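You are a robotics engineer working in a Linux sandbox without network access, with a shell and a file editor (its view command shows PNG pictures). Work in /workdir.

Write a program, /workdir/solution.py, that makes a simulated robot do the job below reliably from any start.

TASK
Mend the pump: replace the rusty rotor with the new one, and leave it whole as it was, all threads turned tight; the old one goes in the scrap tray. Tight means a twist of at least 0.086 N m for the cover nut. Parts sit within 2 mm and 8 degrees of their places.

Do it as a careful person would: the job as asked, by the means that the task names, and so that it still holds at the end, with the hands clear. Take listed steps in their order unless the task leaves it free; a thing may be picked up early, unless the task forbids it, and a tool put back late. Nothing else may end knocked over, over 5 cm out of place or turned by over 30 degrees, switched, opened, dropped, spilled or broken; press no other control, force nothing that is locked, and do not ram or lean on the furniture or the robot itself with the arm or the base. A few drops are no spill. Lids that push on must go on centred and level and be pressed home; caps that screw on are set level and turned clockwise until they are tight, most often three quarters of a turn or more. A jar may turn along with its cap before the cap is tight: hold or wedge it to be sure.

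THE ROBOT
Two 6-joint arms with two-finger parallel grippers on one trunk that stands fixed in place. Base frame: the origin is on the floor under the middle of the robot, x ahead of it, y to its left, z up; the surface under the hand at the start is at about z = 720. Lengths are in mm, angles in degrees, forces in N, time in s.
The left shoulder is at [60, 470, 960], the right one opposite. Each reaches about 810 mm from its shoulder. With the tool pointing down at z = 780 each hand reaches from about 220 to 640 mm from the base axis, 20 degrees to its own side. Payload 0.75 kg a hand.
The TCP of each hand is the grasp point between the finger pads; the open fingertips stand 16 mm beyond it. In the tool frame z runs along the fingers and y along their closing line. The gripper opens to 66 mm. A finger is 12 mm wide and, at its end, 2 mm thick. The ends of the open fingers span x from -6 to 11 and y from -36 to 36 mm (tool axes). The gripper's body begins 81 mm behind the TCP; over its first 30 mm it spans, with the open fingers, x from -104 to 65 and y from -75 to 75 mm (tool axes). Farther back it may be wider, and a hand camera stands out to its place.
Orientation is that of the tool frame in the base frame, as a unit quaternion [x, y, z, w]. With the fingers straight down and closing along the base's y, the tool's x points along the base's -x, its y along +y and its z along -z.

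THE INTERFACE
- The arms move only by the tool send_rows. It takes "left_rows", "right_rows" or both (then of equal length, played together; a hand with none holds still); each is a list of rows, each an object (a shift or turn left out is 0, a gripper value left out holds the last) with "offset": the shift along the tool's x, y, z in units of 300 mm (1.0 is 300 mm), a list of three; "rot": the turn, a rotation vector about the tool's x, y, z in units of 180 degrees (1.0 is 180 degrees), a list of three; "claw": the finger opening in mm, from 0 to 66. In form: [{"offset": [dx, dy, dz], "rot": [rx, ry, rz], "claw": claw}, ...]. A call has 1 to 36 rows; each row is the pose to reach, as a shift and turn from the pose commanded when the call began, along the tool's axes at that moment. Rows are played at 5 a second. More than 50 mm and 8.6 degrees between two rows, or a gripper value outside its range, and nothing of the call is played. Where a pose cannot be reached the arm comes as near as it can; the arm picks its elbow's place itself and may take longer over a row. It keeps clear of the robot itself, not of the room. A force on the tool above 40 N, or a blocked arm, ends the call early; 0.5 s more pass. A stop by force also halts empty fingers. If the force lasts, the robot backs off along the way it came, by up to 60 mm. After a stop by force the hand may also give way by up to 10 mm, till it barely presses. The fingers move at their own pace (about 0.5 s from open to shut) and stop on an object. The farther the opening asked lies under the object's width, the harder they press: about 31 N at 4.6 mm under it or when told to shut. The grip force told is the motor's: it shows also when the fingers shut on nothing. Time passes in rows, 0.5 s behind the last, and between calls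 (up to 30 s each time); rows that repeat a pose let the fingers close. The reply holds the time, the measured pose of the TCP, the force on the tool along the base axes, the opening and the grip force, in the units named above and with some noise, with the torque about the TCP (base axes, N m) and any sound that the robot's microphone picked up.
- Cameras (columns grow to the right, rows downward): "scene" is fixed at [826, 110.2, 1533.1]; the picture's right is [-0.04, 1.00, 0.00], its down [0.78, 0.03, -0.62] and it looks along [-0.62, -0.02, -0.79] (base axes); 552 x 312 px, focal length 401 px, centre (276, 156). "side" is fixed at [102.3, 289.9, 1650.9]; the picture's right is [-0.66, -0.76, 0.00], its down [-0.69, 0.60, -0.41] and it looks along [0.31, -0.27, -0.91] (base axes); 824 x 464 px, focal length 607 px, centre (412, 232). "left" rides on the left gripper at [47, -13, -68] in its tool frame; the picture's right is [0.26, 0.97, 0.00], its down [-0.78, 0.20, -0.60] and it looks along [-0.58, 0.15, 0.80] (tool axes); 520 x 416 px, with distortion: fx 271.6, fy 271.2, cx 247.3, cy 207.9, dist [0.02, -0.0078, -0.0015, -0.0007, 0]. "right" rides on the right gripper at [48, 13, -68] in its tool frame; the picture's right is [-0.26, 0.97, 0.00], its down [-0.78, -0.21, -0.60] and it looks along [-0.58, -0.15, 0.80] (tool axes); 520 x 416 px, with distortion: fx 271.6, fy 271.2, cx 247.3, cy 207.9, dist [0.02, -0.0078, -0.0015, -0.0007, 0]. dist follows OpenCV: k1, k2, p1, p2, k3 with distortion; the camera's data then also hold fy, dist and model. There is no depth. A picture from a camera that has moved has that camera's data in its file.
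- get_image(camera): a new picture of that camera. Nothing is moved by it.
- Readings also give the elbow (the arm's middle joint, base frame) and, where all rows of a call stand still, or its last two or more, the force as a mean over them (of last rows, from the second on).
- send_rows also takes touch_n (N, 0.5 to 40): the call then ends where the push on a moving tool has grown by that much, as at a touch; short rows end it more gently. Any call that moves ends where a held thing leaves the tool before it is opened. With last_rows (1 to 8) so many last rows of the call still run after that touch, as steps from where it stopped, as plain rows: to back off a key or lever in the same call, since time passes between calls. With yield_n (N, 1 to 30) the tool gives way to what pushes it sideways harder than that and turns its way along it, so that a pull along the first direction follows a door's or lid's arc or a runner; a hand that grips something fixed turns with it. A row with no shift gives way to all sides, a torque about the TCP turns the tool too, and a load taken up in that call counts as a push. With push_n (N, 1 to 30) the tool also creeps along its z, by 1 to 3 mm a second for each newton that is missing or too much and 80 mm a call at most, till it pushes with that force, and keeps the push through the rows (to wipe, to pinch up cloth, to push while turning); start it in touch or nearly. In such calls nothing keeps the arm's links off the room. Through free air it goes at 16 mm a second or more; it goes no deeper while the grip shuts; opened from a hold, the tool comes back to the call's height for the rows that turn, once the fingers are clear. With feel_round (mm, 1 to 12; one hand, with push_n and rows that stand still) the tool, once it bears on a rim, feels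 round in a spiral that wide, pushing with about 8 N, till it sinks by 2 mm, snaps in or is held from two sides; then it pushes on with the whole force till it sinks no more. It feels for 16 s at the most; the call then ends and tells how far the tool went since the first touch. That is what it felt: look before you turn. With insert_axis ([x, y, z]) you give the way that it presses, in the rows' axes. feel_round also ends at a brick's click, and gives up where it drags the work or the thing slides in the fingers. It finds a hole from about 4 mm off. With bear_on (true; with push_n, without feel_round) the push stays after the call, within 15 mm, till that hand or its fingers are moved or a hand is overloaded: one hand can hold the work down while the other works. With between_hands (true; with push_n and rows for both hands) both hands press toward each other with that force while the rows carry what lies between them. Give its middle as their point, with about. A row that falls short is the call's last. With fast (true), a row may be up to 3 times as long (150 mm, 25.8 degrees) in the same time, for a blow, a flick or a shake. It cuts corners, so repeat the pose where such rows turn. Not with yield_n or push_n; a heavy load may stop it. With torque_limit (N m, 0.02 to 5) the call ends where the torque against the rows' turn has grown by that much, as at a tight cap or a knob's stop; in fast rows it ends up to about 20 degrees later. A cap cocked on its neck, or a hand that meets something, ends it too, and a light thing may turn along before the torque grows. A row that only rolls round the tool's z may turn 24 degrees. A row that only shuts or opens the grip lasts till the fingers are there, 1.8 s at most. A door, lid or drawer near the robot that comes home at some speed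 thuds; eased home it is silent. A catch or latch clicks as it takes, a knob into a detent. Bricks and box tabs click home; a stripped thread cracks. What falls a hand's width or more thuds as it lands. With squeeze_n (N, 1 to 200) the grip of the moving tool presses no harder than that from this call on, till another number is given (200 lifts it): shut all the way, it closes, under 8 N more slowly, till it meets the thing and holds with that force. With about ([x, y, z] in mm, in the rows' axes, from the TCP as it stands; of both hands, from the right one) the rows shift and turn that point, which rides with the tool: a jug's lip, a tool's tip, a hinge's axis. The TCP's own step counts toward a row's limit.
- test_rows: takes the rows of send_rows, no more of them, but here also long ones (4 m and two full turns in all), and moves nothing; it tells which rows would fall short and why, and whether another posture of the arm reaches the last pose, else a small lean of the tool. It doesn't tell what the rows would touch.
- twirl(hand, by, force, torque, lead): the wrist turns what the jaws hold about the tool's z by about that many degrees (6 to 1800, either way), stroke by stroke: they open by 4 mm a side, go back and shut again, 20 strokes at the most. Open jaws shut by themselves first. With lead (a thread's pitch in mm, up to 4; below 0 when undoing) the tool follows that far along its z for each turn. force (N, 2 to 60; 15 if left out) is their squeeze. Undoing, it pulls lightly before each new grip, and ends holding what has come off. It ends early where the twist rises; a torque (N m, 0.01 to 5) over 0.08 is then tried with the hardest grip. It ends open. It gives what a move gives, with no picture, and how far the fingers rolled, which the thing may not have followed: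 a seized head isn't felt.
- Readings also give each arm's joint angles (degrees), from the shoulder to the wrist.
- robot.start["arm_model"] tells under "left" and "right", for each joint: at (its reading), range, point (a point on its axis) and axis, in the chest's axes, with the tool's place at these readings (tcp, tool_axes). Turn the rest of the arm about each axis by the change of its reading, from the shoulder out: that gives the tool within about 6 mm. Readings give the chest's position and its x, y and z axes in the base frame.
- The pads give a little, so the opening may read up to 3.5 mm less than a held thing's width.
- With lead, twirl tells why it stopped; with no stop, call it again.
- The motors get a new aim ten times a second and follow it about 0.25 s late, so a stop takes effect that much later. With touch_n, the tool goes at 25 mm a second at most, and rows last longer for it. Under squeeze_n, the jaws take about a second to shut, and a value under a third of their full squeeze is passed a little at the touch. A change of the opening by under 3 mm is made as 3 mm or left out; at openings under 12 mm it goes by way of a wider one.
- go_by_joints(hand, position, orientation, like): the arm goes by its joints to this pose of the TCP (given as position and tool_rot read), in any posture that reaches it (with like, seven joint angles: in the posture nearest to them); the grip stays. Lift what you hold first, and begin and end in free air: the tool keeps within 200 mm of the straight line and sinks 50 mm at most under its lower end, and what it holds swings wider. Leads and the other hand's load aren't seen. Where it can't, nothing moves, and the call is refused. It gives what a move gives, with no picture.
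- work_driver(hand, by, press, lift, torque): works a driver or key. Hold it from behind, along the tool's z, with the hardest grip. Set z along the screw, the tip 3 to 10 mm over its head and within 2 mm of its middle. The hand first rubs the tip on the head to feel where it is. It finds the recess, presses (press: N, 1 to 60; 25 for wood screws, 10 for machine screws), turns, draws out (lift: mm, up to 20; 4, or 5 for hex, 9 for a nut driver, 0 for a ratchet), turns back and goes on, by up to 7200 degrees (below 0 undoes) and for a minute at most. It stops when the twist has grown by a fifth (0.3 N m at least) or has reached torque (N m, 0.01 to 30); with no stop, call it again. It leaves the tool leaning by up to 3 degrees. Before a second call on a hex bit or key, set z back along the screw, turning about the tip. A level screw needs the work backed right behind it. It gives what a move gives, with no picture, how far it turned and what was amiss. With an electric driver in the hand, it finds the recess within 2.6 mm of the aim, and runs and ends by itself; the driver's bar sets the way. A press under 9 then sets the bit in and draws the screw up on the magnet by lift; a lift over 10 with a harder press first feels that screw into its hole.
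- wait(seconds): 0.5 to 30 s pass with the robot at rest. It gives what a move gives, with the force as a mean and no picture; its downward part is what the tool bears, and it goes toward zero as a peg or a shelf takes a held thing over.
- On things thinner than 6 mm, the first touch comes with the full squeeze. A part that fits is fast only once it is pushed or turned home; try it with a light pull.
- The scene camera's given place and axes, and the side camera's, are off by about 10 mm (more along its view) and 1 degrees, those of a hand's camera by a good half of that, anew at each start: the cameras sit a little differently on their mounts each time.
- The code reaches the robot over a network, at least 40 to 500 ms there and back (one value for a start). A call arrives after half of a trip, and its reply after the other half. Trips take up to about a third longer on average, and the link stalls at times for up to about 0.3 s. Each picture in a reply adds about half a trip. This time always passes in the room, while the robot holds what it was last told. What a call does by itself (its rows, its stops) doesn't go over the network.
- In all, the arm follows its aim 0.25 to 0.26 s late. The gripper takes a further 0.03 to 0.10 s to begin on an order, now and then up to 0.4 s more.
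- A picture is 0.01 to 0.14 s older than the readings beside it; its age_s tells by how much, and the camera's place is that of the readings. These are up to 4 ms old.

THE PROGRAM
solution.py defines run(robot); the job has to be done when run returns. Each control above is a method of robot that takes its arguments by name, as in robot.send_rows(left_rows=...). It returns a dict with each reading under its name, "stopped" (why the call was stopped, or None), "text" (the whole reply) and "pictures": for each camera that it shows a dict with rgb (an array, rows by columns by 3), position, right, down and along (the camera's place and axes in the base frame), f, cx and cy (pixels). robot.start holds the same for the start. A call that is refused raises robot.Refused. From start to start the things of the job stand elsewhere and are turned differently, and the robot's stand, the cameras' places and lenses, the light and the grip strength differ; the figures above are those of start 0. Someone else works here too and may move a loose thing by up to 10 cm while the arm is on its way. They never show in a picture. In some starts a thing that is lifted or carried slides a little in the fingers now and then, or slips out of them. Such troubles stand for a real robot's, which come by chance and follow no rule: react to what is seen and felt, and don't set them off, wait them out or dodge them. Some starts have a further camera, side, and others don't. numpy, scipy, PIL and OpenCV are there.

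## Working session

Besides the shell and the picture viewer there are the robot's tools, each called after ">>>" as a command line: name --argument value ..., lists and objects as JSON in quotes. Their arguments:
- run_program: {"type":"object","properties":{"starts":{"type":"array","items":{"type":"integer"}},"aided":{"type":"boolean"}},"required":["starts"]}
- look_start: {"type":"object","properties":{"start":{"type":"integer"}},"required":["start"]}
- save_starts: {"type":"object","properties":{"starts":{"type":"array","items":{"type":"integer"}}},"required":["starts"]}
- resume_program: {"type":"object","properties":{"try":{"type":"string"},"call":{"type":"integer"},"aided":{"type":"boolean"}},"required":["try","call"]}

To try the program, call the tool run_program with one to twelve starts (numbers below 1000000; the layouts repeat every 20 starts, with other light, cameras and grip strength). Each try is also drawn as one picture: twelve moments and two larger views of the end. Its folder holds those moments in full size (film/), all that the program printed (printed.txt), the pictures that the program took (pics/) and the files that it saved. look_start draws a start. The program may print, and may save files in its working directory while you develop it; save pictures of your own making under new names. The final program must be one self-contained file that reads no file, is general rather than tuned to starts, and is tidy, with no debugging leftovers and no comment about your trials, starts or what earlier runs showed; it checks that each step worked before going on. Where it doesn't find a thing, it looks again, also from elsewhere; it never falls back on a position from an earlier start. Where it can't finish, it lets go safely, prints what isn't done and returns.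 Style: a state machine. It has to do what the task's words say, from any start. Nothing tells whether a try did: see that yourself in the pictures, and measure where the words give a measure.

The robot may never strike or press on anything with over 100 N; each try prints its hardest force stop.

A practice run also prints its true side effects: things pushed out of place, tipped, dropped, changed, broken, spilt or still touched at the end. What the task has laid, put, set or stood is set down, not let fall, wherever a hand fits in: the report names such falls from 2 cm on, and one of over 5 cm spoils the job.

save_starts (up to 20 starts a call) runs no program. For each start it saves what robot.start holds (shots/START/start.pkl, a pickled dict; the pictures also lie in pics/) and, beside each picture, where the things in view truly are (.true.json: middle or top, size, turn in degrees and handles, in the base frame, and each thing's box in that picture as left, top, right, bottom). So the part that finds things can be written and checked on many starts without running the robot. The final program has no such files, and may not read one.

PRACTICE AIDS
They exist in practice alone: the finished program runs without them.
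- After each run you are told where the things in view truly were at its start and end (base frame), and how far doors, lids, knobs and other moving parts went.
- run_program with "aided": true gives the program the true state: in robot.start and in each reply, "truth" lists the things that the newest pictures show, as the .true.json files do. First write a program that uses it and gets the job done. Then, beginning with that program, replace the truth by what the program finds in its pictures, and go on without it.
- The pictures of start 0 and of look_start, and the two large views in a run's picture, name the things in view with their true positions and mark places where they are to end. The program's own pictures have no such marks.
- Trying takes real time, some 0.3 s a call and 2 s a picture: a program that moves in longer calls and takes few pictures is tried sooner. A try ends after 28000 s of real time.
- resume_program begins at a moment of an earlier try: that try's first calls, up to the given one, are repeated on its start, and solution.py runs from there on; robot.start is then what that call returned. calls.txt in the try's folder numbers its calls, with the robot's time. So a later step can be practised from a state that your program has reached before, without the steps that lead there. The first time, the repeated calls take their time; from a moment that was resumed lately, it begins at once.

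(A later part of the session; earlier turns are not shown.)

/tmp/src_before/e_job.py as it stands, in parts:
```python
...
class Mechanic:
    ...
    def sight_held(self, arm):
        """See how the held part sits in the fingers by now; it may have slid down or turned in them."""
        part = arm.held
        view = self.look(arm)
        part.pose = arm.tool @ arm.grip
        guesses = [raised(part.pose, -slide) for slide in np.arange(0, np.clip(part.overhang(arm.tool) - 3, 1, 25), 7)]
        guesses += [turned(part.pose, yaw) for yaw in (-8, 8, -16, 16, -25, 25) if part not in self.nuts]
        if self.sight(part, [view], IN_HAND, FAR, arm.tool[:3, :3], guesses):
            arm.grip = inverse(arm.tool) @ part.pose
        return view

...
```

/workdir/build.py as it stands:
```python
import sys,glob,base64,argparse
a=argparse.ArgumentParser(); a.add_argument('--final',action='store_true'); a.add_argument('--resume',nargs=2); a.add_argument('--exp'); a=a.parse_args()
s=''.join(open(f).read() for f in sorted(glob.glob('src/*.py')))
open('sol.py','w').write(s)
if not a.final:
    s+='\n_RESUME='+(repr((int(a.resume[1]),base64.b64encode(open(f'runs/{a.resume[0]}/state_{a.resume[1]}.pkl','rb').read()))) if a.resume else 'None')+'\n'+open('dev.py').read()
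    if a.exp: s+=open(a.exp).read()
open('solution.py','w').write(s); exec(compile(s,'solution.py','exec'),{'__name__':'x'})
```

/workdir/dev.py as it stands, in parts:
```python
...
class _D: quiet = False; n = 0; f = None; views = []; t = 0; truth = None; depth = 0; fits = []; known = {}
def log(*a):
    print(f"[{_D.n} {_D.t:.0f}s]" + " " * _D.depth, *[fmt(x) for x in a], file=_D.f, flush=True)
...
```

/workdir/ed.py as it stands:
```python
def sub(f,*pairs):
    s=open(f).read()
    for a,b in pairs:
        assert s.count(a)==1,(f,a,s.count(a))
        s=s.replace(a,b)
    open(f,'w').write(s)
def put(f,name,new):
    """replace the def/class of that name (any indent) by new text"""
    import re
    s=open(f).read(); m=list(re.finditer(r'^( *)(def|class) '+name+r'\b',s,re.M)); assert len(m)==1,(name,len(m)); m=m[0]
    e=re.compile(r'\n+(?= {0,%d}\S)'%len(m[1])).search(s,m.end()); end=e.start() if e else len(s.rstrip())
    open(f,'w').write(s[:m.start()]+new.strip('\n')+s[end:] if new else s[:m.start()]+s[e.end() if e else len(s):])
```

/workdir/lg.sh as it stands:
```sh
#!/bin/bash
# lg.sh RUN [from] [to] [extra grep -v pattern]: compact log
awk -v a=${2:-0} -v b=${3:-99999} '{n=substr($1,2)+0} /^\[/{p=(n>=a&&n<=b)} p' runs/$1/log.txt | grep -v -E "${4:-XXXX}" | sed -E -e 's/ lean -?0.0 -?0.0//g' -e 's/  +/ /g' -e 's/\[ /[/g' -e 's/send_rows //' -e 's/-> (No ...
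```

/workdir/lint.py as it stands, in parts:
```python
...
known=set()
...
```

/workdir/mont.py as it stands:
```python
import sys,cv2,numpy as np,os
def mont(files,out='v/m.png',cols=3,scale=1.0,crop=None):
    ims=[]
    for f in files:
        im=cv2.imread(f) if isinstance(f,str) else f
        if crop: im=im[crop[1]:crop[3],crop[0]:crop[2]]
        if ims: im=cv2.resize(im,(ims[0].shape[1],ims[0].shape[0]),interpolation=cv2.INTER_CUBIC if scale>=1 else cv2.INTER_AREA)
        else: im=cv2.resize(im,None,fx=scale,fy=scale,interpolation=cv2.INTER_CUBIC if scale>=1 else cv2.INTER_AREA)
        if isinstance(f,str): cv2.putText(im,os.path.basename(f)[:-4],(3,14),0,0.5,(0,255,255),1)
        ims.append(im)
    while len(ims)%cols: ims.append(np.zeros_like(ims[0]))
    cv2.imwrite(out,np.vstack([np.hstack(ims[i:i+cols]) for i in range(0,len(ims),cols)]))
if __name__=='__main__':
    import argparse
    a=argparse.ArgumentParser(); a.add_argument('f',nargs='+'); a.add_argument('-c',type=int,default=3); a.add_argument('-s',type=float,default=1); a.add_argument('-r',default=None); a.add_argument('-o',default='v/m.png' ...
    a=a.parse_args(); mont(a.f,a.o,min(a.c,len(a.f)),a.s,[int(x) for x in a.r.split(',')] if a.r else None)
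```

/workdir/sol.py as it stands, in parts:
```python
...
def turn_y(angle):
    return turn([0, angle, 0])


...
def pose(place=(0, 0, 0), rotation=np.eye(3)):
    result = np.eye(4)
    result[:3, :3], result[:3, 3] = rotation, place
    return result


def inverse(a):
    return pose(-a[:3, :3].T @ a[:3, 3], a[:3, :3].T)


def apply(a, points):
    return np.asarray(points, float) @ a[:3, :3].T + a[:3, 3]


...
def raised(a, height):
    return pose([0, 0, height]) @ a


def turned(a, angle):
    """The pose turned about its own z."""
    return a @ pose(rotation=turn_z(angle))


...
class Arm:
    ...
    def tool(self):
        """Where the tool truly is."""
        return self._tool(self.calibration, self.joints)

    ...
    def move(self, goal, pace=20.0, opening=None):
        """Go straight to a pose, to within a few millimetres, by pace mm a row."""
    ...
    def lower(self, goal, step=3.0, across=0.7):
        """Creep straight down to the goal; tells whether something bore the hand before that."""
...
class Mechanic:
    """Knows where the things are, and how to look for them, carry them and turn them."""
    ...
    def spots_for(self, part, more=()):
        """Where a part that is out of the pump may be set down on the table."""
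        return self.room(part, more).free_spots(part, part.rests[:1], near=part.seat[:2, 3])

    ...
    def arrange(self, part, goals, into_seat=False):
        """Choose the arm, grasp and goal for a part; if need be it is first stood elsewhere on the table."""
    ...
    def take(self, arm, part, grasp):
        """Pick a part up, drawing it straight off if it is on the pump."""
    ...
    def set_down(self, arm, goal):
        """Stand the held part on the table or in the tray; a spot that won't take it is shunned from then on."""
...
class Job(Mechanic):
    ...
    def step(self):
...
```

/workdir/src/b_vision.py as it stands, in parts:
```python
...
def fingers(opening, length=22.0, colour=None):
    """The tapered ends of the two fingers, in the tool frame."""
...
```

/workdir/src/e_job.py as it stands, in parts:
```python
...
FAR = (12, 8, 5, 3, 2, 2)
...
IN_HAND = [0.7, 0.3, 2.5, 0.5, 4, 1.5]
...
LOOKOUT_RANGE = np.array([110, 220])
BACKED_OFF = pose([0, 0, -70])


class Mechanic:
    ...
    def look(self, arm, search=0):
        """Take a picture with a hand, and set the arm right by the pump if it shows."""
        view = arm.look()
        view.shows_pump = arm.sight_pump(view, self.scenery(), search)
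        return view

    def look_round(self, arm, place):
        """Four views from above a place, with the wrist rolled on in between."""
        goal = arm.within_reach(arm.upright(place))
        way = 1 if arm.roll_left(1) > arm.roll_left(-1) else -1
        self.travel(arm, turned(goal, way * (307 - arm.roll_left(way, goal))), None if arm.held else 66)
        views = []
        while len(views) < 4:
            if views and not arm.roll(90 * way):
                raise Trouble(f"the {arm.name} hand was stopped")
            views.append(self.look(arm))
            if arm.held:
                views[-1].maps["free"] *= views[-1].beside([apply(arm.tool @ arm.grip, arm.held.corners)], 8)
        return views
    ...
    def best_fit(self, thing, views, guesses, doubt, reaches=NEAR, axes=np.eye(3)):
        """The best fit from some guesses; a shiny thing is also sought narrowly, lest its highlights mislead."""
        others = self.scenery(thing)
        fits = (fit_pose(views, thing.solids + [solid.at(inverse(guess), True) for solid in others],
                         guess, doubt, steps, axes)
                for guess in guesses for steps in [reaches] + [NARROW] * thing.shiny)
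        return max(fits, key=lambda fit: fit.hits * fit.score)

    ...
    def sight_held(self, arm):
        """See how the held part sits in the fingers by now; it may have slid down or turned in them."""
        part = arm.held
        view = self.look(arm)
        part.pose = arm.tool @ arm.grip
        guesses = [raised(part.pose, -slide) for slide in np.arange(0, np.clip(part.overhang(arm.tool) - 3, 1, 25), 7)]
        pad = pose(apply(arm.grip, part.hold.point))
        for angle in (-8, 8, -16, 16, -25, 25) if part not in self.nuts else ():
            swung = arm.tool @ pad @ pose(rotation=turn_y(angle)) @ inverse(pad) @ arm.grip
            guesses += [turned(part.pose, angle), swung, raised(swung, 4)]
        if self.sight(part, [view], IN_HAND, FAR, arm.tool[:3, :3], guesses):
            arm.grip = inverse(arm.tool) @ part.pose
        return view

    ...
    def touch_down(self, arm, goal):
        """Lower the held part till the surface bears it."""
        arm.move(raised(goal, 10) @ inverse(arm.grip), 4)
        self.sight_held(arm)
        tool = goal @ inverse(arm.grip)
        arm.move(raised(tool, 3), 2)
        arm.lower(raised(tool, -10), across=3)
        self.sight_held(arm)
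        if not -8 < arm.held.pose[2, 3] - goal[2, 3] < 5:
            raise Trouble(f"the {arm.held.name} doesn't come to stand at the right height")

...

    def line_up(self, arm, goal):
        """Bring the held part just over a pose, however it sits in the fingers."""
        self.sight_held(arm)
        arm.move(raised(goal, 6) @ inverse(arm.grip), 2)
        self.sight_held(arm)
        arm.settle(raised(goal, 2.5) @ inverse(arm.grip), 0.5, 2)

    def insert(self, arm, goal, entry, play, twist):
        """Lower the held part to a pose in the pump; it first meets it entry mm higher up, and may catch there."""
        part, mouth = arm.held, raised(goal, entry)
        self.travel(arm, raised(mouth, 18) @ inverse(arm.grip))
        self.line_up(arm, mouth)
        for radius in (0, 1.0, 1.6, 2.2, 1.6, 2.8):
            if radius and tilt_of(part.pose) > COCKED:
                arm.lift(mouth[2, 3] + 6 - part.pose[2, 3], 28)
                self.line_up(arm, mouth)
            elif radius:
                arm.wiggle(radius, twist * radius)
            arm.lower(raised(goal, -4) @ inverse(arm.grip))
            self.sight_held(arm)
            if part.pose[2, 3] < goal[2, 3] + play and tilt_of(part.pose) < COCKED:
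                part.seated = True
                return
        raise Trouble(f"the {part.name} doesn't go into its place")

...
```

```bash
cd /workdir && cat > /tmp/e1.py <<'EOF'
from ed import *
sub('src/e_job.py',
('''        pad = pose(apply(arm.grip, part.hold.point))
        for angle in (-8, 8, -16, 16, -25, 25) if part not in self.nuts else ():
            swung = arm.tool @ pad @ pose(rotation=turn_y(angle)) @ inverse(pad) @ arm.grip
            guesses += [turned(part.pose, angle), swung, raised(swung, 4)]
''','''        guesses += [turned(part.pose, yaw) for yaw in (-8, 8, -16, 16, -25, 25) if part not in self.nuts]
'''),
('''        return view

    # Moving about
''','''        return view

    def sight_caught(self, arm):
        """See how a held part sits that has caught on an edge, which may push it up and swing it in the fingers."""
        views, axes = [self.look(arm)], arm.tool[:3, :3]
        swings = [PAD @ pose(rotation=turn_y(angle)) @ inverse(PAD) @ arm.grip for angle in range(-24, 25, 8)]
        fit = max((self.best_fit(arm.held, views, [raised(arm.tool @ swing, slide)], IN_HAND, FAR, axes)
                   for swing in swings for slide in (-4, 0, 4)), key=lambda fit: fit.extent ** 2 * fit.score)
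        if fit.score > 0.4:
            arm.grip = inverse(arm.tool) @ fit.pose
        arm.held.pose = arm.tool @ arm.grip

    # Moving about
'''),
('''    def line_up(self, arm, goal):
        """Bring the held part just over a pose, however it sits in the fingers."""
        self.sight_held(arm)
        arm.move(raised(goal, 6) @ inverse(arm.grip), 2)
        self.sight_held(arm)
''','''    def line_up(self, arm, goal, sight):
        """Bring the held part just over a pose, however a sighting shows it to sit in the fingers."""
        sight(arm)
        arm.move(raised(goal, 6) @ inverse(arm.grip), 2)
        sight(arm)
'''),
('''        part, mouth = arm.held, raised(goal, entry)
''','''        part, mouth, sight = arm.held, raised(goal, entry), self.sight_held
'''),
('''        self.line_up(arm, mouth)
        for radius''','''        self.line_up(arm, mouth, sight)
        for radius'''),
('''                self.line_up(arm, mouth)
''','''                self.line_up(arm, mouth, sight)
'''),
('''            arm.lower(raised(goal, -4) @ inverse(arm.grip))
            self.sight_held(arm)
''','''            arm.lower(raised(goal, -4) @ inverse(arm.grip))
            if part is self.new and (arm.tool @ arm.grip)[2, 3] > goal[2, 3] + 2 * play:
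                sight = self.sight_caught
            sight(arm)
'''),
('''        arm.lower(raised(tool, -10), across=3)
        self.sight_held(arm)
        if not -8 < arm.held.pose[2, 3] - goal[2, 3] < 5:
''','''        borne = arm.lower(raised(tool, -30), across=3)
        self.sight_held(arm)
        if not borne or arm.held.pose[2, 3] > goal[2, 3] + 5:
'''),
('''BACKED_OFF = pose([0, 0, -70])
''','''BACKED_OFF = pose([0, 0, -70])
PAD = pose([2.3, 0, 10.6])
'''))
EOF
python /tmp/e1.py && diff <(cat bak/v12/*.py) <(cat src/*.py); grep -h " lower .*across=3" runs/0[345]*/log.txt | grep -o "across=3 -> [A-Za-z]*" | sort | uniq -c; grep " lower .*across=3 -> False" runs/0[345]*/log.txt | cut -c1-230 | head -20; cat exp14.py; grep -n "_trace" dev.py | cut -c1-400
```

```text
306c306,307
<     that lie on an edge, and score is their share of the visible ones.
---
>     that lie on an edge, score is their share of the visible ones, and extent is how many small patches
>     of the pictures they fall into.
311c312
<         self.covariance, self.hits, self.score = covariance, 0, 0.0
---
>         self.covariance, self.hits, self.score, self.extent = covariance, 0, 0.0, 0
325c326,328
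<         self.hits = int((np.abs(self._errors(self.values)) < 1.0).sum())
---
>         on_edge = np.abs(self._errors(self.values)) < 1.0
>         self.hits = int(on_edge.sum())
>         self.extent = len(np.unique(np.vstack([pixels for *_, pixels, _ in self.matches])[on_edge] // 5, axis=0))
907,908c910,911
<     def all_turns(self):
<         """The thing turned coarsely in all ways about its middle."""
---
>     def tilted(self, tilts):
>         """The thing tilted by each of some angles about its middle, coarsely in all ways."""
910c913
<                 for tilt in range(0, 181, 30) for way in np.arange(0, 359, 30 / max(np.sin(np.radians(tilt)), 0.01))
---
>                 for tilt in tilts for way in np.arange(0, 359, 30 / max(np.sin(np.radians(tilt)), 0.01))
1144a1148
> COCKED = 7
1148a1153
> PAD = pose([2.3, 0, 10.6])
1255c1260
<         over_seat = grid([], [], []) if thing.seat is None else thing.seat[:3, 3] + grid([0], [0], range(24))
---
>         seats = [] if thing.seat is None else [thing.seat[:3, 3]]
1259c1264,1265
<         resting += likely_poses(views, thing.solids, thing.headings(pose()), over_seat, 3)
---
>         for seat in seats:
>             resting += likely_poses(views, thing.solids, thing.headings(pose()), seat + grid([0], [0], range(24)), 3)
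1268,1269c1274,1280
<         rough = likely_poses(views, thing.solids, thing.all_turns(), places, 60, 2.5)
<         yield shaken_home(views, thing.solids, rough, [2, 2, 2, 7, 7, 7], 10)
---
>         rough = likely_poses(views, thing.solids, thing.tilted(range(0, 181, 30)), places, 60, 2.5)
>         propped = shaken_home(views, thing.solids, rough, [2, 2, 2, 7, 7, 7], 10)
>         for seat in seats:
>             places = seat + thing.centre + grid(range(-12, 13, 4), range(-12, 13, 4), range(0, 21, 4))
>             rough = likely_poses(views, thing.solids, thing.tilted((15, 30)), places, 15, 2.5)
>             propped += shaken_home(views, thing.solids, rough, [2, 2, 2, 7, 7, 7], 3)
>         yield propped
1343a1355,1364
>     def sight_caught(self, arm):
>         """See how a held part sits that has caught on an edge, which may push it up and swing it in the fingers."""
>         views, axes = [self.look(arm)], arm.tool[:3, :3]
>         swings = [PAD @ pose(rotation=turn_y(angle)) @ inverse(PAD) @ arm.grip for angle in range(-24, 25, 8)]
>         fit = max((self.best_fit(arm.held, views, [raised(arm.tool @ swing, slide)], IN_HAND, FAR, axes)
>                    for swing in swings for slide in (-4, 0, 4)), key=lambda fit: fit.extent ** 2 * fit.score)
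>         if fit.score > 0.4:
>             arm.grip = inverse(arm.tool) @ fit.pose
>         arm.held.pose = arm.tool @ arm.grip
> 
1456c1477
<         arm.lower(raised(tool, -10), across=3)
---
>         borne = arm.lower(raised(tool, -30), across=3)
1458c1479
<         if not -8 < arm.held.pose[2, 3] - goal[2, 3] < 5:
---
>         if not borne or arm.held.pose[2, 3] > goal[2, 3] + 5:
1512a1534,1540
>     def line_up(self, arm, goal, sight):
>         """Bring the held part just over a pose, however a sighting shows it to sit in the fingers."""
>         sight(arm)
>         arm.move(raised(goal, 6) @ inverse(arm.grip), 2)
>         sight(arm)
>         arm.settle(raised(goal, 2.5) @ inverse(arm.grip), 0.5, 2)
> 
1514,1520c1542,1545
<         """Lower the held part to a pose in the pump; it first meets it entry mm higher up."""
<         part = arm.held
<         self.travel(arm, raised(goal, entry + 18) @ inverse(arm.grip))
<         self.sight_held(arm)
<         arm.move(raised(goal, entry + 6) @ inverse(arm.grip), 2)
<         self.sight_held(arm)
<         arm.settle(raised(goal, entry + 2.5) @ inverse(arm.grip), 0.5, 2)
---
>         """Lower the held part to a pose in the pump; it first meets it entry mm higher up, and may catch there."""
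>         part, mouth, sight = arm.held, raised(goal, entry), self.sight_held
>         self.travel(arm, raised(mouth, 18) @ inverse(arm.grip))
>         self.line_up(arm, mouth, sight)
1522c1547,1550
<             if radius:
---
>             if radius and tilt_of(part.pose) > COCKED:
>                 arm.lift(mouth[2, 3] + 6 - part.pose[2, 3], 28)
>                 self.line_up(arm, mouth, sight)
>             elif radius:
1525,1526c1553,1556
<             self.sight_held(arm)
<             if part.pose[2, 3] < goal[2, 3] + play:
---
>             if part is self.new and (arm.tool @ arm.grip)[2, 3] > goal[2, 3] + 2 * play:
>                 sight = self.sight_caught
>             sight(arm)
>             if part.pose[2, 3] < goal[2, 3] + play and tilt_of(part.pose) < COCKED:
      9 across=3 -> False
    432 across=3 -> True
runs/055_start182/log.txt:[813 1545s]     lower left <-92.7 30.6 62.1 yaw 90 lean 0.4 30.5 v> across=3 -> False at <-93.2 30.4 61.7 yaw 90 lean 0.7 29.8 v> press -0.15
runs/055_start182/log.txt:[842 1590s]    lower left <-103.0 -32.6 64.2 yaw 72 lean 8.0 27.9 v> across=3 -> False at <-103.5 -33.5 64.3 yaw 72 lean 8.2 27.4 v> press -0.11
runs/055_start182/log.txt:[870 1634s]    lower left <-93.5 164.4 61.0 yaw -16 lean 29.7 -8.8 v> across=3 -> False at <-94.0 164.8 61.5 yaw -16 lean 29.7 -9.0 v> press -0.23
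runs/055_start182/log.txt:[902 1687s]    lower left <89.0 65.3 60.6 yaw 75 lean 9.7 30.4 v> across=3 -> False at <89.3 65.2 60.6 yaw 75 lean 9.7 30.4 v> press -0.07
runs/055_start182/log.txt:[932 1736s]    lower left <-127.0 57.5 58.7 yaw 46 lean 24.4 24.0 v> across=3 -> False at <-126.0 56.8 59.3 yaw 46 lean 24.3 23.8 v> press -0.09
runs/055_start182/log.txt:[963 1785s]    lower left <-136.3 2.6 58.9 yaw 1 lean 35.0 0.0 v> across=3 -> False at <-136.7 2.2 58.3 yaw 1 lean 35.0 -0.1 v> press -0.18
runs/055_start182/log.txt:[993 1834s]    lower left <-20.4 -112.0 61.2 yaw 99 lean -3.7 28.8 v> across=3 -> False at <-20.6 -111.2 61.1 yaw 98 lean -3.7 28.5 v> press -0.09
runs/055_start182/log.txt:[1023 1884s]    lower left <-137.0 128.9 57.3 yaw 16 lean 29.5 8.1 v> across=3 -> False at <-137.6 128.2 56.9 yaw 16 lean 29.6 7.9 v> press -0.21
runs/055_start182/log.txt:[1052 1933s]    lower left <-94.9 224.3 62.8 yaw -81 lean 3.8 -33.4 v> across=3 -> False at <-96.6 225.7 60.9 yaw -81 lean 4.4 -34.1 v> press -0.49

def _flip(job, k):
    cover = job.cover
    spots = job.room(cover).free_spots(cover, [raised(cover.lying(110, roll), z) for roll in (90, 270) for z in (8, 40)], apart=60)
    rng = np.random.default_rng(k + _D.n)
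    spots = [(s, c + 3 * rng.random()) for s, c in spots]
    arm, grasp, goal = job.arrange(cover, spots)
    job.take(arm, cover, grasp); job.travel(arm, goal @ inverse(arm.grip))
    arm.release().lost = True; arm.jaws(60); arm.move(arm.tool @ BACKED_OFF, 45)
def experiment(job, robot):
    while job.state and job.state != "scrap_old_rotor": job.step()
    done = 0
    for k in range(5):
        if not job.state or done >= 3: break
        log("FLIP", k)
        try: _flip(job, k)
        except Trouble as e: print("flip:", e)
        job.state = "recover"; job.setbacks.clear(); seen = []
        while job.state and job.state != "scrap_old_rotor":
            if job.state not in ("check", "recover"): seen.append(job.state)
            job.step()
        t = _D.known["pump cover"]; done += "turn_cover_over" in seen
        print(k, seen, np.array(t["centre"]) - _D.origin, t["tilt"])
42:def _trace(owner, name, extra=None):
71:    if hasattr(Arm, _n): _trace(Arm, _n, lambda s, *a: ["at", s.tool, "press", s.pressing()])
84:for _n in [n for n in list(globals()) if n.startswith("find_")]: _trace(None, _n)
87:    if callable(_f) and not _n.startswith("_") and _n not in ("run", "step", "scenery", "room", "look", "check_grip", "wound_up", "in_tray", "strays", "work_left", "spots_for", "tray_spots", "best_fit", "guesses", "loose_parts", "closed"): _trace(_c, _n)
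88:_trace(Room, "route"); _trace(Room, "push")
```

```bash
cd /workdir && cat > exp15.py <<'EOF'

_lu = Mechanic.line_up
class _B: bias = None
def _line_up(s, arm, goal, sight):
    def biased(arm):
        sight(arm)
        if _B.bias is not None: arm.grip = inverse(arm.tool) @ pose(_B.bias) @ arm.tool @ arm.grip
    _lu(s, arm, goal, biased); _B.bias = None
Mechanic.line_up = _line_up
def experiment(job, robot):
    while job.state and job.state != "fit_new_rotor": job.step()
    for k, (x, y) in enumerate([(0, 0), (1.6, 0), (-1.6, 0), (0, 1.6), (0, -1.6), (0, 0), (1.2, 1.2), (-1.2, -1.2)]):
        _B.bias = np.array([x, y, 0.]); log("TRIAL", k, x, y); seen = []; job.setbacks.clear(); n0 = _D.n
        while job.state and job.state != "put_cover_on":
            if job.state not in ("check", "recover"): seen.append(job.state)
            job.step()
        t = _D.known["rotor"]; print(k, (x, y), seen, _D.n - n0, np.array(t["centre"]) - _D.origin, t["tilt"], t["yaw"])
        if not job.state or k == 7: break
        try:
            arm, grasp, goal = job.arrange(job.new, job.spots_for(job.new))
            job.take(arm, job.new, grasp); job.set_down(arm, goal); job.state = "check"
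        except Trouble as e: print("out:", e); job.state = "recover"
EOF
python build.py --resume 053_start182 425 --exp exp15.py && python lint.py
```

```text
unknown attrs ['start', 'send_rows', 'Refused', 'go_by_joints', 'get_image']
unused defs []
unused attrs []
long []
```

>>> resume_program --try "053_start182" --call 425 --aided true

```text
start 182: the program ran to its end; ended at 3210 s after 1341 calls; force stops 1, the hardest at 40 N; side effects: none; picture: runs/056_start182/film.png
truly, at the start (base frame, mm): rotor middle [328.0, -213.0, 751.0], turned 35.0 degrees; pump cover middle [370.0, 20.0, 786.0], turned -90.0 degrees; cover nut middle [370.0, 68.0, 788.0], turned -90.0 degrees; cover nut middle [370.0, -28.0, 788.0], turned -90.0 degrees; rusty rotor middle [370.0, 20.0, 781.0], turned -90.0 degrees; scrap top [410.0, 190.0, 724.0], turned -90.0 degrees; rotor rest middle [318.0, -172.0, 731.0], turned -115.0 degrees; scrap tray middle [410.0, 190.0, 735.0], turned -90.0 degrees; leaflet middle [634.0, -62.0, 853.0], turned -90.0 degrees; folded blue shorts middle [329.0, -462.0, 744.0], turned -89.0 degrees; folded blue shorts middle [333.0, -458.0, 728.0], turned -91.0 degrees; kitchen roll middle [620.0, 220.0, 835.0], turned 90.0 degrees
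truly, at the end (base frame, mm): outer rotor ring middle [370.0, 23.0, 767.0], turned -95.0 degrees; rotor middle [292.0, 98.0, 751.0], turned -125.0 degrees; pump cover middle [430.0, -121.0, 732.0], turned 46.0 degrees; cover nut middle [278.0, 115.0, 725.0], turned -30.0 degrees; cover nut middle [287.0, -84.0, 725.0], turned 59.0 degrees; rusty rotor middle [456.0, 155.0, 737.0], turned -124.0 degrees; scrap top [423.0, 180.0, 724.0], turned -88.0 degrees; folded blue shorts middle [329.0, -462.0, 744.0], turned -89.0 degrees; folded blue shorts middle [333.0, -458.0, 728.0], turned -91.0 degrees; rotor rest middle [318.0, -172.0, 731.0], turned -115.0 degrees; scrap tray middle [423.0, 180.0, 735.0], turned -88.0 degrees; kitchen roll middle [620.0, 220.0, 835.0], turned 90.0 degrees
0 (0, 0) ['fit_new_rotor'] 54 [ 0.  0. 61.] 0 179.0
1 (1.6, 0) ['fit_new_rotor'] 56 [ 0.  0. 61.] 0 177.0
2 (-1.6, 0) ['fit_new_rotor'] 55 [ 0.  0. 61.] 0 177.0
Setback in fit_new_rotor: the new rotor doesn't go into its place
Setback in clear_away: the new rotor didn't stay as it was set down
Setback in fit_new_rotor: the left hand can't reach that far
Setback in clear_away: the left hand was stopped
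Setback in clear_away: the left hand was stopped on its way
Setback in clear_away: the new rotor doesn't come to stand at the right height
Setback in clear_away: the left hand can't reach that far
Setback in clear_away: the left hand was stopped on its way
Setback in check: the left hand was stopped on its way
Setback in check: the left hand was stopped on its way
Setback in check: the left hand was stopped on its way
Setback in recover: the left hand was stopped
Setback in recover: row 2 steps farther than a row can; nothing moved
Setback in clear_away: the left hand was stopped on its way
Setback in check: the left hand was stopped on its way
Setback in check: the left hand was stopped on its way
Setback in check: the left hand was stopped on its way
Setback in recover: the left hand was stopped
Setback in recover: the left hand was stopped
Setback in check: the left hand was stopped on its way
3 (0, 1.6) ['fit_new_rotor', 'clear_away', 'fit_new_rotor', 'clear_away', 'clear_away', 'clear_away', 'clear_away', 'clear_away', 'clear_away', 'clear_away', 'fit_new_rotor'] 479 [ 0.  0. 61.] 0 177.0
4 (0, -1.6) ['fit_new_rotor'] 61 [ 0.  0. 61.] 0 178.0
5 (0, 0) ['fit_new_rotor'] 47 [ 0.  0. 61.] 0 -179.0
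Setback in fit_new_rotor: the new rotor doesn't go into its place
6 (1.2, 1.2) ['fit_new_rotor', 'clear_away', 'fit_new_rotor'] 151 [ 0.  0. 61.] 0 176.0
Setback in fit_new_rotor: the new rotor slipped out of the fingers
Setback in clear_away: the new rotor slipped out of the fingers
Stopped, as the new rotor is nowhere to be seen. Not done: fit new rotor, put cover on, put nut on
7 (-1.2, -1.2) ['fit_new_rotor', 'clear_away', 'finish'] 226 [-78.  78.  31.] 180 -125.0
```

```bash
cd /workdir; grep -n "TRIAL" runs/056_start182/log.txt; cat > li.sh <<'EOF'
#!/bin/bash
# li.sh RUN from to : compact log of rotor handling
W=${W:-140} ./lg.sh $1 $2 $3 'correct|\. right|\. left|fit \[view[0-9]*\] [0-9]* [0-9.]* \[|sight |merit|props|best_views|is_gone|travel|roll|sight_held|route|sight_loose|arrange|reach_for|note_seated' | grep -E "TRUTH|STATE|lift|lower|wiggle|insert|line_up|TROUBLE|sight_caught|SAYS|$4"
EOF
chmod +x li.sh; ./li.sh 056_start182 720 830 "zzz" | head -60
```

```text
1:[425 0s] TRIAL 0 0 0
257:[510 866s] TRIAL 1 1.60 0
561:[595 988s] TRIAL 2 -1.60 0
868:[681 1112s] TRIAL 3 0 1.60
3548:[1189 2064s] TRIAL 4 0 -1.60
3868:[1281 2197s] TRIAL 5 0 0
4116:[1358 2311s] TRIAL 6 1.20 1.20
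4837:[1539 2578s] TRIAL 7 -1.20 -1.20
[720 1169s] wiggle left 1.00 2.50 at <3.3 -2.0 93.6 yaw -18 lean -1.9 1.2 v> press 0.47
[722 1171s] lower left <0.9 -2.0 79.9 yaw -18 lean -2.0 1.6 v> at <2.9 -1.8 93.5 yaw -18 lean -1.8 1.1 v> press 0.70
[723 1171s] TRUTH rotor [0. -1. 74.] y175.0 t3
[723 1171s] sight_caught left -> None
[724 1176s] wiggle left 1.60 4.00 at <0.8 -1.0 92.9 yaw -18 lean -1.7 0.7 v> press 0.75
[726 1178s] lower left <0.9 -2.0 79.9 yaw -18 lean -2.0 1.6 v> at <1.6 -1.2 92.2 yaw -18 lean -1.8 0.9 v> press 1.12
[727 1178s] TRUTH rotor [-1. -1. 75.] y174.0 t3
[727 1178s] sight_caught left -> None
[728 1183s] wiggle left 2.20 5.50 at <0.2 -1.8 90.9 yaw -18 lean -1.6 1.1 v> press 1.10
[730 1186s] lower left <0.9 -2.0 79.9 yaw -18 lean -2.0 1.6 v> at <1.2 -1.8 89.9 yaw -18 lean -1.6 1.2 v> press 1.44
[731 1186s] TRUTH rotor [-2. -1. 74.] y172.0 t4
[731 1186s] sight_caught left -> None
[732 1191s] wiggle left 1.60 4.00 at <0.6 -2.2 86.4 yaw -18 lean -1.4 1.4 v> press 1.17
[734 1193s] lower left <0.9 -2.0 79.9 yaw -18 lean -2.0 1.6 v> at <0.8 -2.0 85.9 yaw -18 lean -1.7 1.2 v> press 1.59
[735 1193s] TRUTH rotor [-2. -1. 74.] y174.0 t5
[735 1193s] sight_caught left -> None
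[739 1202s] lift left 16.34 28 at <1.0 -2.0 103.9 yaw -18 lean -1.8 1.4 v> press -2.95
[740 1202s] TRUTH rotor [-2. -1. 93.] y173.0 t4
[740 1202s] sight_caught left -> None
[742 1205s] TRUTH rotor [-1. -2. 86.] y175.0 t15
[742 1205s] sight_caught left -> None
[742 1205s] line_up left <0.0 0.0 44.0 yaw 177> function -> None
[748 1214s] lower left <4.0 -3.9 75.0 yaw -17 lean 9.6 -3.1 v> at <5.8 -4.0 84.5 yaw -16 lean 9.7 -3.2 v> press 0.60
[749 1214s] TRUTH rotor [1. -3. 75.] y172.0 t17
[749 1214s] sight_caught left -> None
[749 1214s] insert left <0.0 0.0 30.0 yaw 177> 14 2.50 2.50 TROUBLE the new rotor doesn't go into its place
[749 1214s] fit_new_rotor TROUBLE the new rotor doesn't go into its place
[749 1214s] === STATE recover
[757 1229s] lift left 45 28 at <6.8 -6.2 132.9 yaw -17 lean 8.9 -2.2 v> press -3.13
[757 1229s] === STATE check
[759 1233s] TRUTH rotor [-1. -2. 156.] y-92.0 t4
[761 1235s] TRUTH rotor [-4. 2. 156.] y179.0 t5
[763 1237s] TRUTH rotor [-1. 5. 156.] y88.0 t5
[765 1239s] TRUTH rotor [3. 1. 157.] y-2.0 t4
[765 1239s] === STATE clear_away
[768 1246s] TRUTH rotor [-100. 1. 67.] y-139.0 t15
[770 1249s] TRUTH rotor [-100. 1. 45.] y-139.0 t15
[775 1257s] lower left <-95.7 3.9 15.3 yaw 32 lean 10.4 6.3 v> across=3 at <-95.4 2.6 41.0 yaw 32 lean 10.8 6.3 v> press 0.61
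[776 1257s] TRUTH rotor [-99. -1. 31.] y-139.0 t17
[780 1263s] TRUTH rotor [-69. 0. 15.] y-83.0 t87
[780 1263s] set_down left <-102.0 3.0 0.0 yaw -135> TROUBLE the new rotor didn't stay as it was set down
[780 1263s] clear_away TROUBLE the new rotor didn't stay as it was set down
[780 1263s] === STATE recover
[782 1267s] === STATE check
[817 1403s] === STATE fit_new_rotor
[829 1444s] TRUTH rotor [-69. 0. 32.] y-83.0 t87
```

```bash
cd /workdir && ./li.sh 056_start182 700 780 "new rotor \[|posefit \[view[0-9]*\] [0-9]* 0.[6-9][0-9] <[^>]*> \[" | awk '/posefit/{k=$1; c[k]++; if(c[k]>0) last[k]=$0} !/posefit/{print} /posefit/{ if ($1!=p) print; p=$1}' | head -50; W=150 ./lg.sh 056_start182 706 722 'fit|sight' | head -40; python show.py 056_start182 709 711 719 723 727 731 735 740 742 749 768 770 -c 4 -s 2 -r 150,80,345,280 -n >/dev/null
```

```text
[702 1142s] TRUTH rotor [-84. 39. 48.] y135.0 t0
[702 1142s] posefit [view702] 92 0.72 <-83.8 38.7 13.6 yaw 135 lean 1.1 -2.2> new rotor [-0.68 0.1 -4.03 -0.07 2.19 0.2 ]
[706 1148s] TRUTH rotor [-2. 0. 98.] y177.0 t2
[706 1148s] posefit [view706] 97 0.77 <-1.0 -0.7 65.7 yaw 177 lean -1.5 0.4> new rotor [0.13 -0.04 -2.21 -0.22 -1.71 -0.37]
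[708 1151s] TRUTH rotor [0. -2. 80.] y177.0 t1
[708 1151s] posefit [view708] 77 0.61 <-0.1 -1.2 46.5 yaw 177 lean 1.8 -1.2> new rotor [0.02 -0.63 1.82 -0.66 2.09 -0.02]
[713 1158s] line_up left <0.0 0.0 44.0 yaw 177> function -> None
[718 1164s] lower left <0.9 -2.0 79.9 yaw -18 lean -2.0 1.6 v> at <2.7 -2.4 94.3 yaw -18 lean -1.7 1.2 v> press 0.49
[719 1164s] TRUTH rotor [0. -2. 75.] y175.0 t2
[719 1164s] posefit [view719] 43 0.36 <18.0 -5.2 38.7 yaw 179 lean -23.3 6.8> new rotor [0.26 0.04 1.49 -0.04 -0.84 -0.58]
[719 1164s] sight_caught left -> None
[720 1169s] wiggle left 1.00 2.50 at <3.3 -2.0 93.6 yaw -18 lean -1.9 1.2 v> press 0.47
[722 1171s] lower left <0.9 -2.0 79.9 yaw -18 lean -2.0 1.6 v> at <2.9 -1.8 93.5 yaw -18 lean -1.8 1.1 v> press 0.70
[723 1171s] TRUTH rotor [0. -1. 74.] y175.0 t3
[723 1171s] posefit [view723] 40 0.34 <18.2 -4.6 36.6 yaw 179 lean -23.0 6.6> new rotor [0.52 0.06 2.82 -0.16 -0.41 -0.01]
[723 1171s] sight_caught left -> None
[724 1176s] wiggle left 1.60 4.00 at <0.8 -1.0 92.9 yaw -18 lean -1.7 0.7 v> press 0.75
[726 1178s] lower left <0.9 -2.0 79.9 yaw -18 lean -2.0 1.6 v> at <1.6 -1.2 92.2 yaw -18 lean -1.8 0.9 v> press 1.12
[727 1178s] TRUTH rotor [-1. -1. 75.] y174.0 t3
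[727 1178s] posefit [view727] 42 0.38 <16.6 -3.7 36.3 yaw 178 lean -21.9 6.6> new rotor [0.46 0.1 1.67 0.13 0.6 0.48]
[727 1178s] sight_caught left -> None
[728 1183s] wiggle left 2.20 5.50 at <0.2 -1.8 90.9 yaw -18 lean -1.6 1.1 v> press 1.10
[730 1186s] lower left <0.9 -2.0 79.9 yaw -18 lean -2.0 1.6 v> at <1.2 -1.8 89.9 yaw -18 lean -1.6 1.2 v> press 1.44
[731 1186s] TRUTH rotor [-2. -1. 74.] y172.0 t4
[731 1186s] posefit [view731] 37 0.32 <16.4 -4.6 34.0 yaw 179 lean -22.1 6.6> new rotor [0.31 0.2 1.78 0.03 0.28 0.1 ]
[731 1186s] sight_caught left -> None
[732 1191s] wiggle left 1.60 4.00 at <0.6 -2.2 86.4 yaw -18 lean -1.4 1.4 v> press 1.17
[734 1193s] lower left <0.9 -2.0 79.9 yaw -18 lean -2.0 1.6 v> at <0.8 -2.0 85.9 yaw -18 lean -1.7 1.2 v> press 1.59
[735 1193s] TRUTH rotor [-2. -1. 74.] y174.0 t5
[735 1193s] posefit [view735] 49 0.49 <15.8 -4.8 26.5 yaw 179 lean -22.1 6.2> new rotor [1. 0.01 5.04 -0.11 0.54 -0.48]
[735 1193s] sight_caught left -> None
[739 1202s] lift left 16.34 28 at <1.0 -2.0 103.9 yaw -18 lean -1.8 1.4 v> press -2.95
[740 1202s] TRUTH rotor [-2. -1. 93.] y173.0 t4
[740 1202s] posefit [view740] 58 0.46 <21.4 -6.5 54.1 yaw 179 lean -31.6 10.2> new rotor [0.11 0.2 0.33 -0.13 -0.28 0.22]
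[740 1202s] sight_caught left -> None
[742 1205s] TRUTH rotor [-1. -2. 86.] y175.0 t15
[742 1205s] posefit [view742] 42 0.36 <15.0 -4.4 46.5 yaw 178 lean -23.8 6.8> new rotor [0.01 0.08 0.16 -0.01 -0.84 -0.01]
[742 1205s] sight_caught left -> None
[742 1205s] line_up left <0.0 0.0 44.0 yaw 177> function -> None
[748 1214s] lower left <4.0 -3.9 75.0 yaw -17 lean 9.6 -3.1 v> at <5.8 -4.0 84.5 yaw -16 lean 9.7 -3.2 v> press 0.60
[749 1214s] TRUTH rotor [1. -3. 75.] y172.0 t17
[749 1214s] posefit [view749] 42 0.42 <17.0 -4.6 34.1 yaw 178 lean -22.6 6.6> new rotor [0.18 -0.01 0.68 -0. 0.26 0.17]
[749 1214s] sight_caught left -> None
[749 1214s] insert left <0.0 0.0 30.0 yaw 177> 14 2.50 2.50 TROUBLE the new rotor doesn't go into its place
[749 1214s] fit_new_rotor TROUBLE the new rotor doesn't go into its place
[749 1214s] === STATE recover
[757 1229s] lift left 45 28 at <6.8 -6.2 132.9 yaw -17 lean 8.9 -2.2 v> press -3.13
[757 1229s] === STATE check
[759 1233s] TRUTH rotor [-1. -2. 156.] y-92.0 t4
[761 1235s] TRUTH rotor [-4. 2. 156.] y179.0 t5
[706 1148s] TRUTH rotor [-2. 0. 98.] y177.0 t2
[707 1151s] . left [372.0, 14.7, 821.2] F [-5.0, 7.1, -0.8] T [-0.12, -0.15, -0.01] w 13.30 23.00
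[707 1151s] move left <2.3 -2.2 102.0 yaw -18 lean -0.3 0.4 v> 2 at <2.6 -2.7 100.3 yaw -18 lean -0.2 0.5 v> press -0.23
[708 1151s] TRUTH rotor [0. -2. 80.] y177.0 t1
[709 1153s] . left [371.7, 16.1, 819.8] F [4.3, -6.8, -3.2] T [0.09, 0.08, -0.03] w 13.30 23.10
[709 1153s] correct left <0.9 -2.0 100.4 yaw -18 lean -2.0 1.6 v> at <2.2 -1.3 98.8 yaw -18 lean -0.3 0.1 v> press -2.74
[710 1154s] . left [370.2, 15.8, 818.9] F [5.6, -8.5, -1.6] T [0.09, 0.13, -0.01] w 13.30 23.30
[710 1154s] correct left <0.9 -2.0 100.4 yaw -18 lean -2.0 1.6 v> at <0.6 -1.6 97.9 yaw -18 lean -0.4 0.1 v> press -3.01
[711 1156s] . left [369.9, 15.3, 821.7] F [5.3, -8.7, -2.2] T [0.16, 0.13, -0.01] w 13.30 22.80
[711 1156s] correct left <0.9 -2.0 100.4 yaw -18 lean -2.0 1.6 v> at <0.3 -2.0 100.7 yaw -18 lean -0.9 0.4 v> press -2.77
[712 1156s] . left [369.8, 14.8, 821.9] F [5.8, -8.0, -2.3] T [0.15, 0.05, -0.05] w 13.30 23.50
[712 1156s] correct left <0.9 -2.0 100.4 yaw -18 lean -2.0 1.6 v> at <0.3 -2.6 100.9 yaw -18 lean -1.0 0.6 v> press -2.85
[713 1158s] . left [370.7, 14.9, 821.1] F [4.6, -9.2, -2.8] T [0.07, 0.09, 0.03] w 13.30 23.10
[713 1158s] correct left <0.9 -2.0 100.4 yaw -18 lean -2.0 1.6 v> at <1.2 -2.5 100.1 yaw -18 lean -1.2 0.7 v> press -2.93
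[713 1158s] settle left <0.9 -2.0 100.4 yaw -18 lean -2.0 1.6 v> 0.50 2 at <1.2 -2.5 100.1 yaw -18 lean -1.2 0.7 v> press -2.93
[713 1158s] line_up left <0.0 0.0 44.0 yaw 177> function -> None
[714 1159s] . left [370.7, 14.7, 819.1] F [1.9, -3.5, 0.5] T [0.13, 0.13, 0.02] w 13.30 23.00
[714 1159s] correct left <0.9 -2.0 97.1 yaw -18 lean -2.0 1.6 v> 0.00 at <1.2 -2.6 98.1 yaw -18 lean -1.4 0.9 v> press -1.28
[715 1160s] . left [370.6, 14.8, 818.9] F [2.2, -3.7, -0.5] T [0.04, 0.09, 0.01] w 13.30 23.20
[715 1160s] correct left <0.9 -2.0 96.6 yaw -18 lean -2.0 1.6 v> 0.00 at <1.1 -2.5 97.9 yaw -18 lean -1.4 0.8 v> press -1.31
[716 1161s] . left [370.0, 15.7, 815.9] F [-0.2, 1.2, 7.5] T [0.08, 0.19, -0.03] w 13.30 22.80
[716 1161s] correct left <0.9 -2.0 94.9 yaw -18 lean -2.0 1.6 v> 0.00 at <0.4 -1.6 94.9 yaw -18 lean -1.4 0.8 v> press 0.05
[717 1162s] . left [370.3, 15.6, 815.9] F [-1.0, 2.5, 9.1] T [0.16, 0.26, 0.02] w 13.30 22.70
[717 1162s] correct left <0.9 -2.0 91.9 yaw -18 lean -2.0 1.6 v> 0.00 at <0.7 -1.6 94.9 yaw -18 lean -1.4 0.8 v> press 0.24
[718 1164s] . left [372.2, 14.8, 815.3] F [-0.1, 2.9, 10.2] T [-0.08, 0.11, -0.08] w 13.30 22.90
[718 1164s] correct left <0.9 -2.0 91.9 yaw -18 lean -2.0 1.6 v> 0.25 at <2.7 -2.4 94.3 yaw -18 lean -1.7 1.2 v> press 0.49
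[718 1164s] lower left <0.9 -2.0 79.9 yaw -18 lean -2.0 1.6 v> at <2.7 -2.4 94.3 yaw -18 lean -1.7 1.2 v> press 0.49
[719 1164s] TRUTH rotor [0. -2. 75.] y175.0 t2
[720 1169s] . left [372.8, 15.1, 814.6] F [-3.2, 6.1, 7.0] T [-0.23, -0.05, -0.02] w 13.30 23.40
[720 1169s] wiggle left 1.00 2.50 at <3.3 -2.0 93.6 yaw -18 lean -1.9 1.2 v> press 0.47
[721 1170s] . left [372.8, 15.1, 814.6] F [0.8, 2.2, 10.7] T [-0.13, 0.08, 0.0] w 13.30 23.60
[721 1170s] correct left <0.9 -2.0 92.1 yaw -18 lean -2.0 1.6 v> 0.00 at <3.3 -2.0 93.6 yaw -18 lean -1.9 1.2 v> press 0.43
[722 1171s] . left [372.4, 15.3, 814.5] F [1.6, 0.7, 10.5] T [-0.38, -0.08, -0.01] w 13.30 23.20
[722 1171s] correct left <0.9 -2.0 92.1 yaw -18 lean -2.0 1.6 v> 0.25 at <2.9 -1.8 93.5 yaw -18 lean -1.8 1.1 v> press 0.70
[722 1171s] lower left <0.9 -2.0 79.9 yaw -18 lean -2.0 1.6 v> at <2.9 -1.8 93.5 yaw -18 lean -1.8 1.1 v> press 0.70
```

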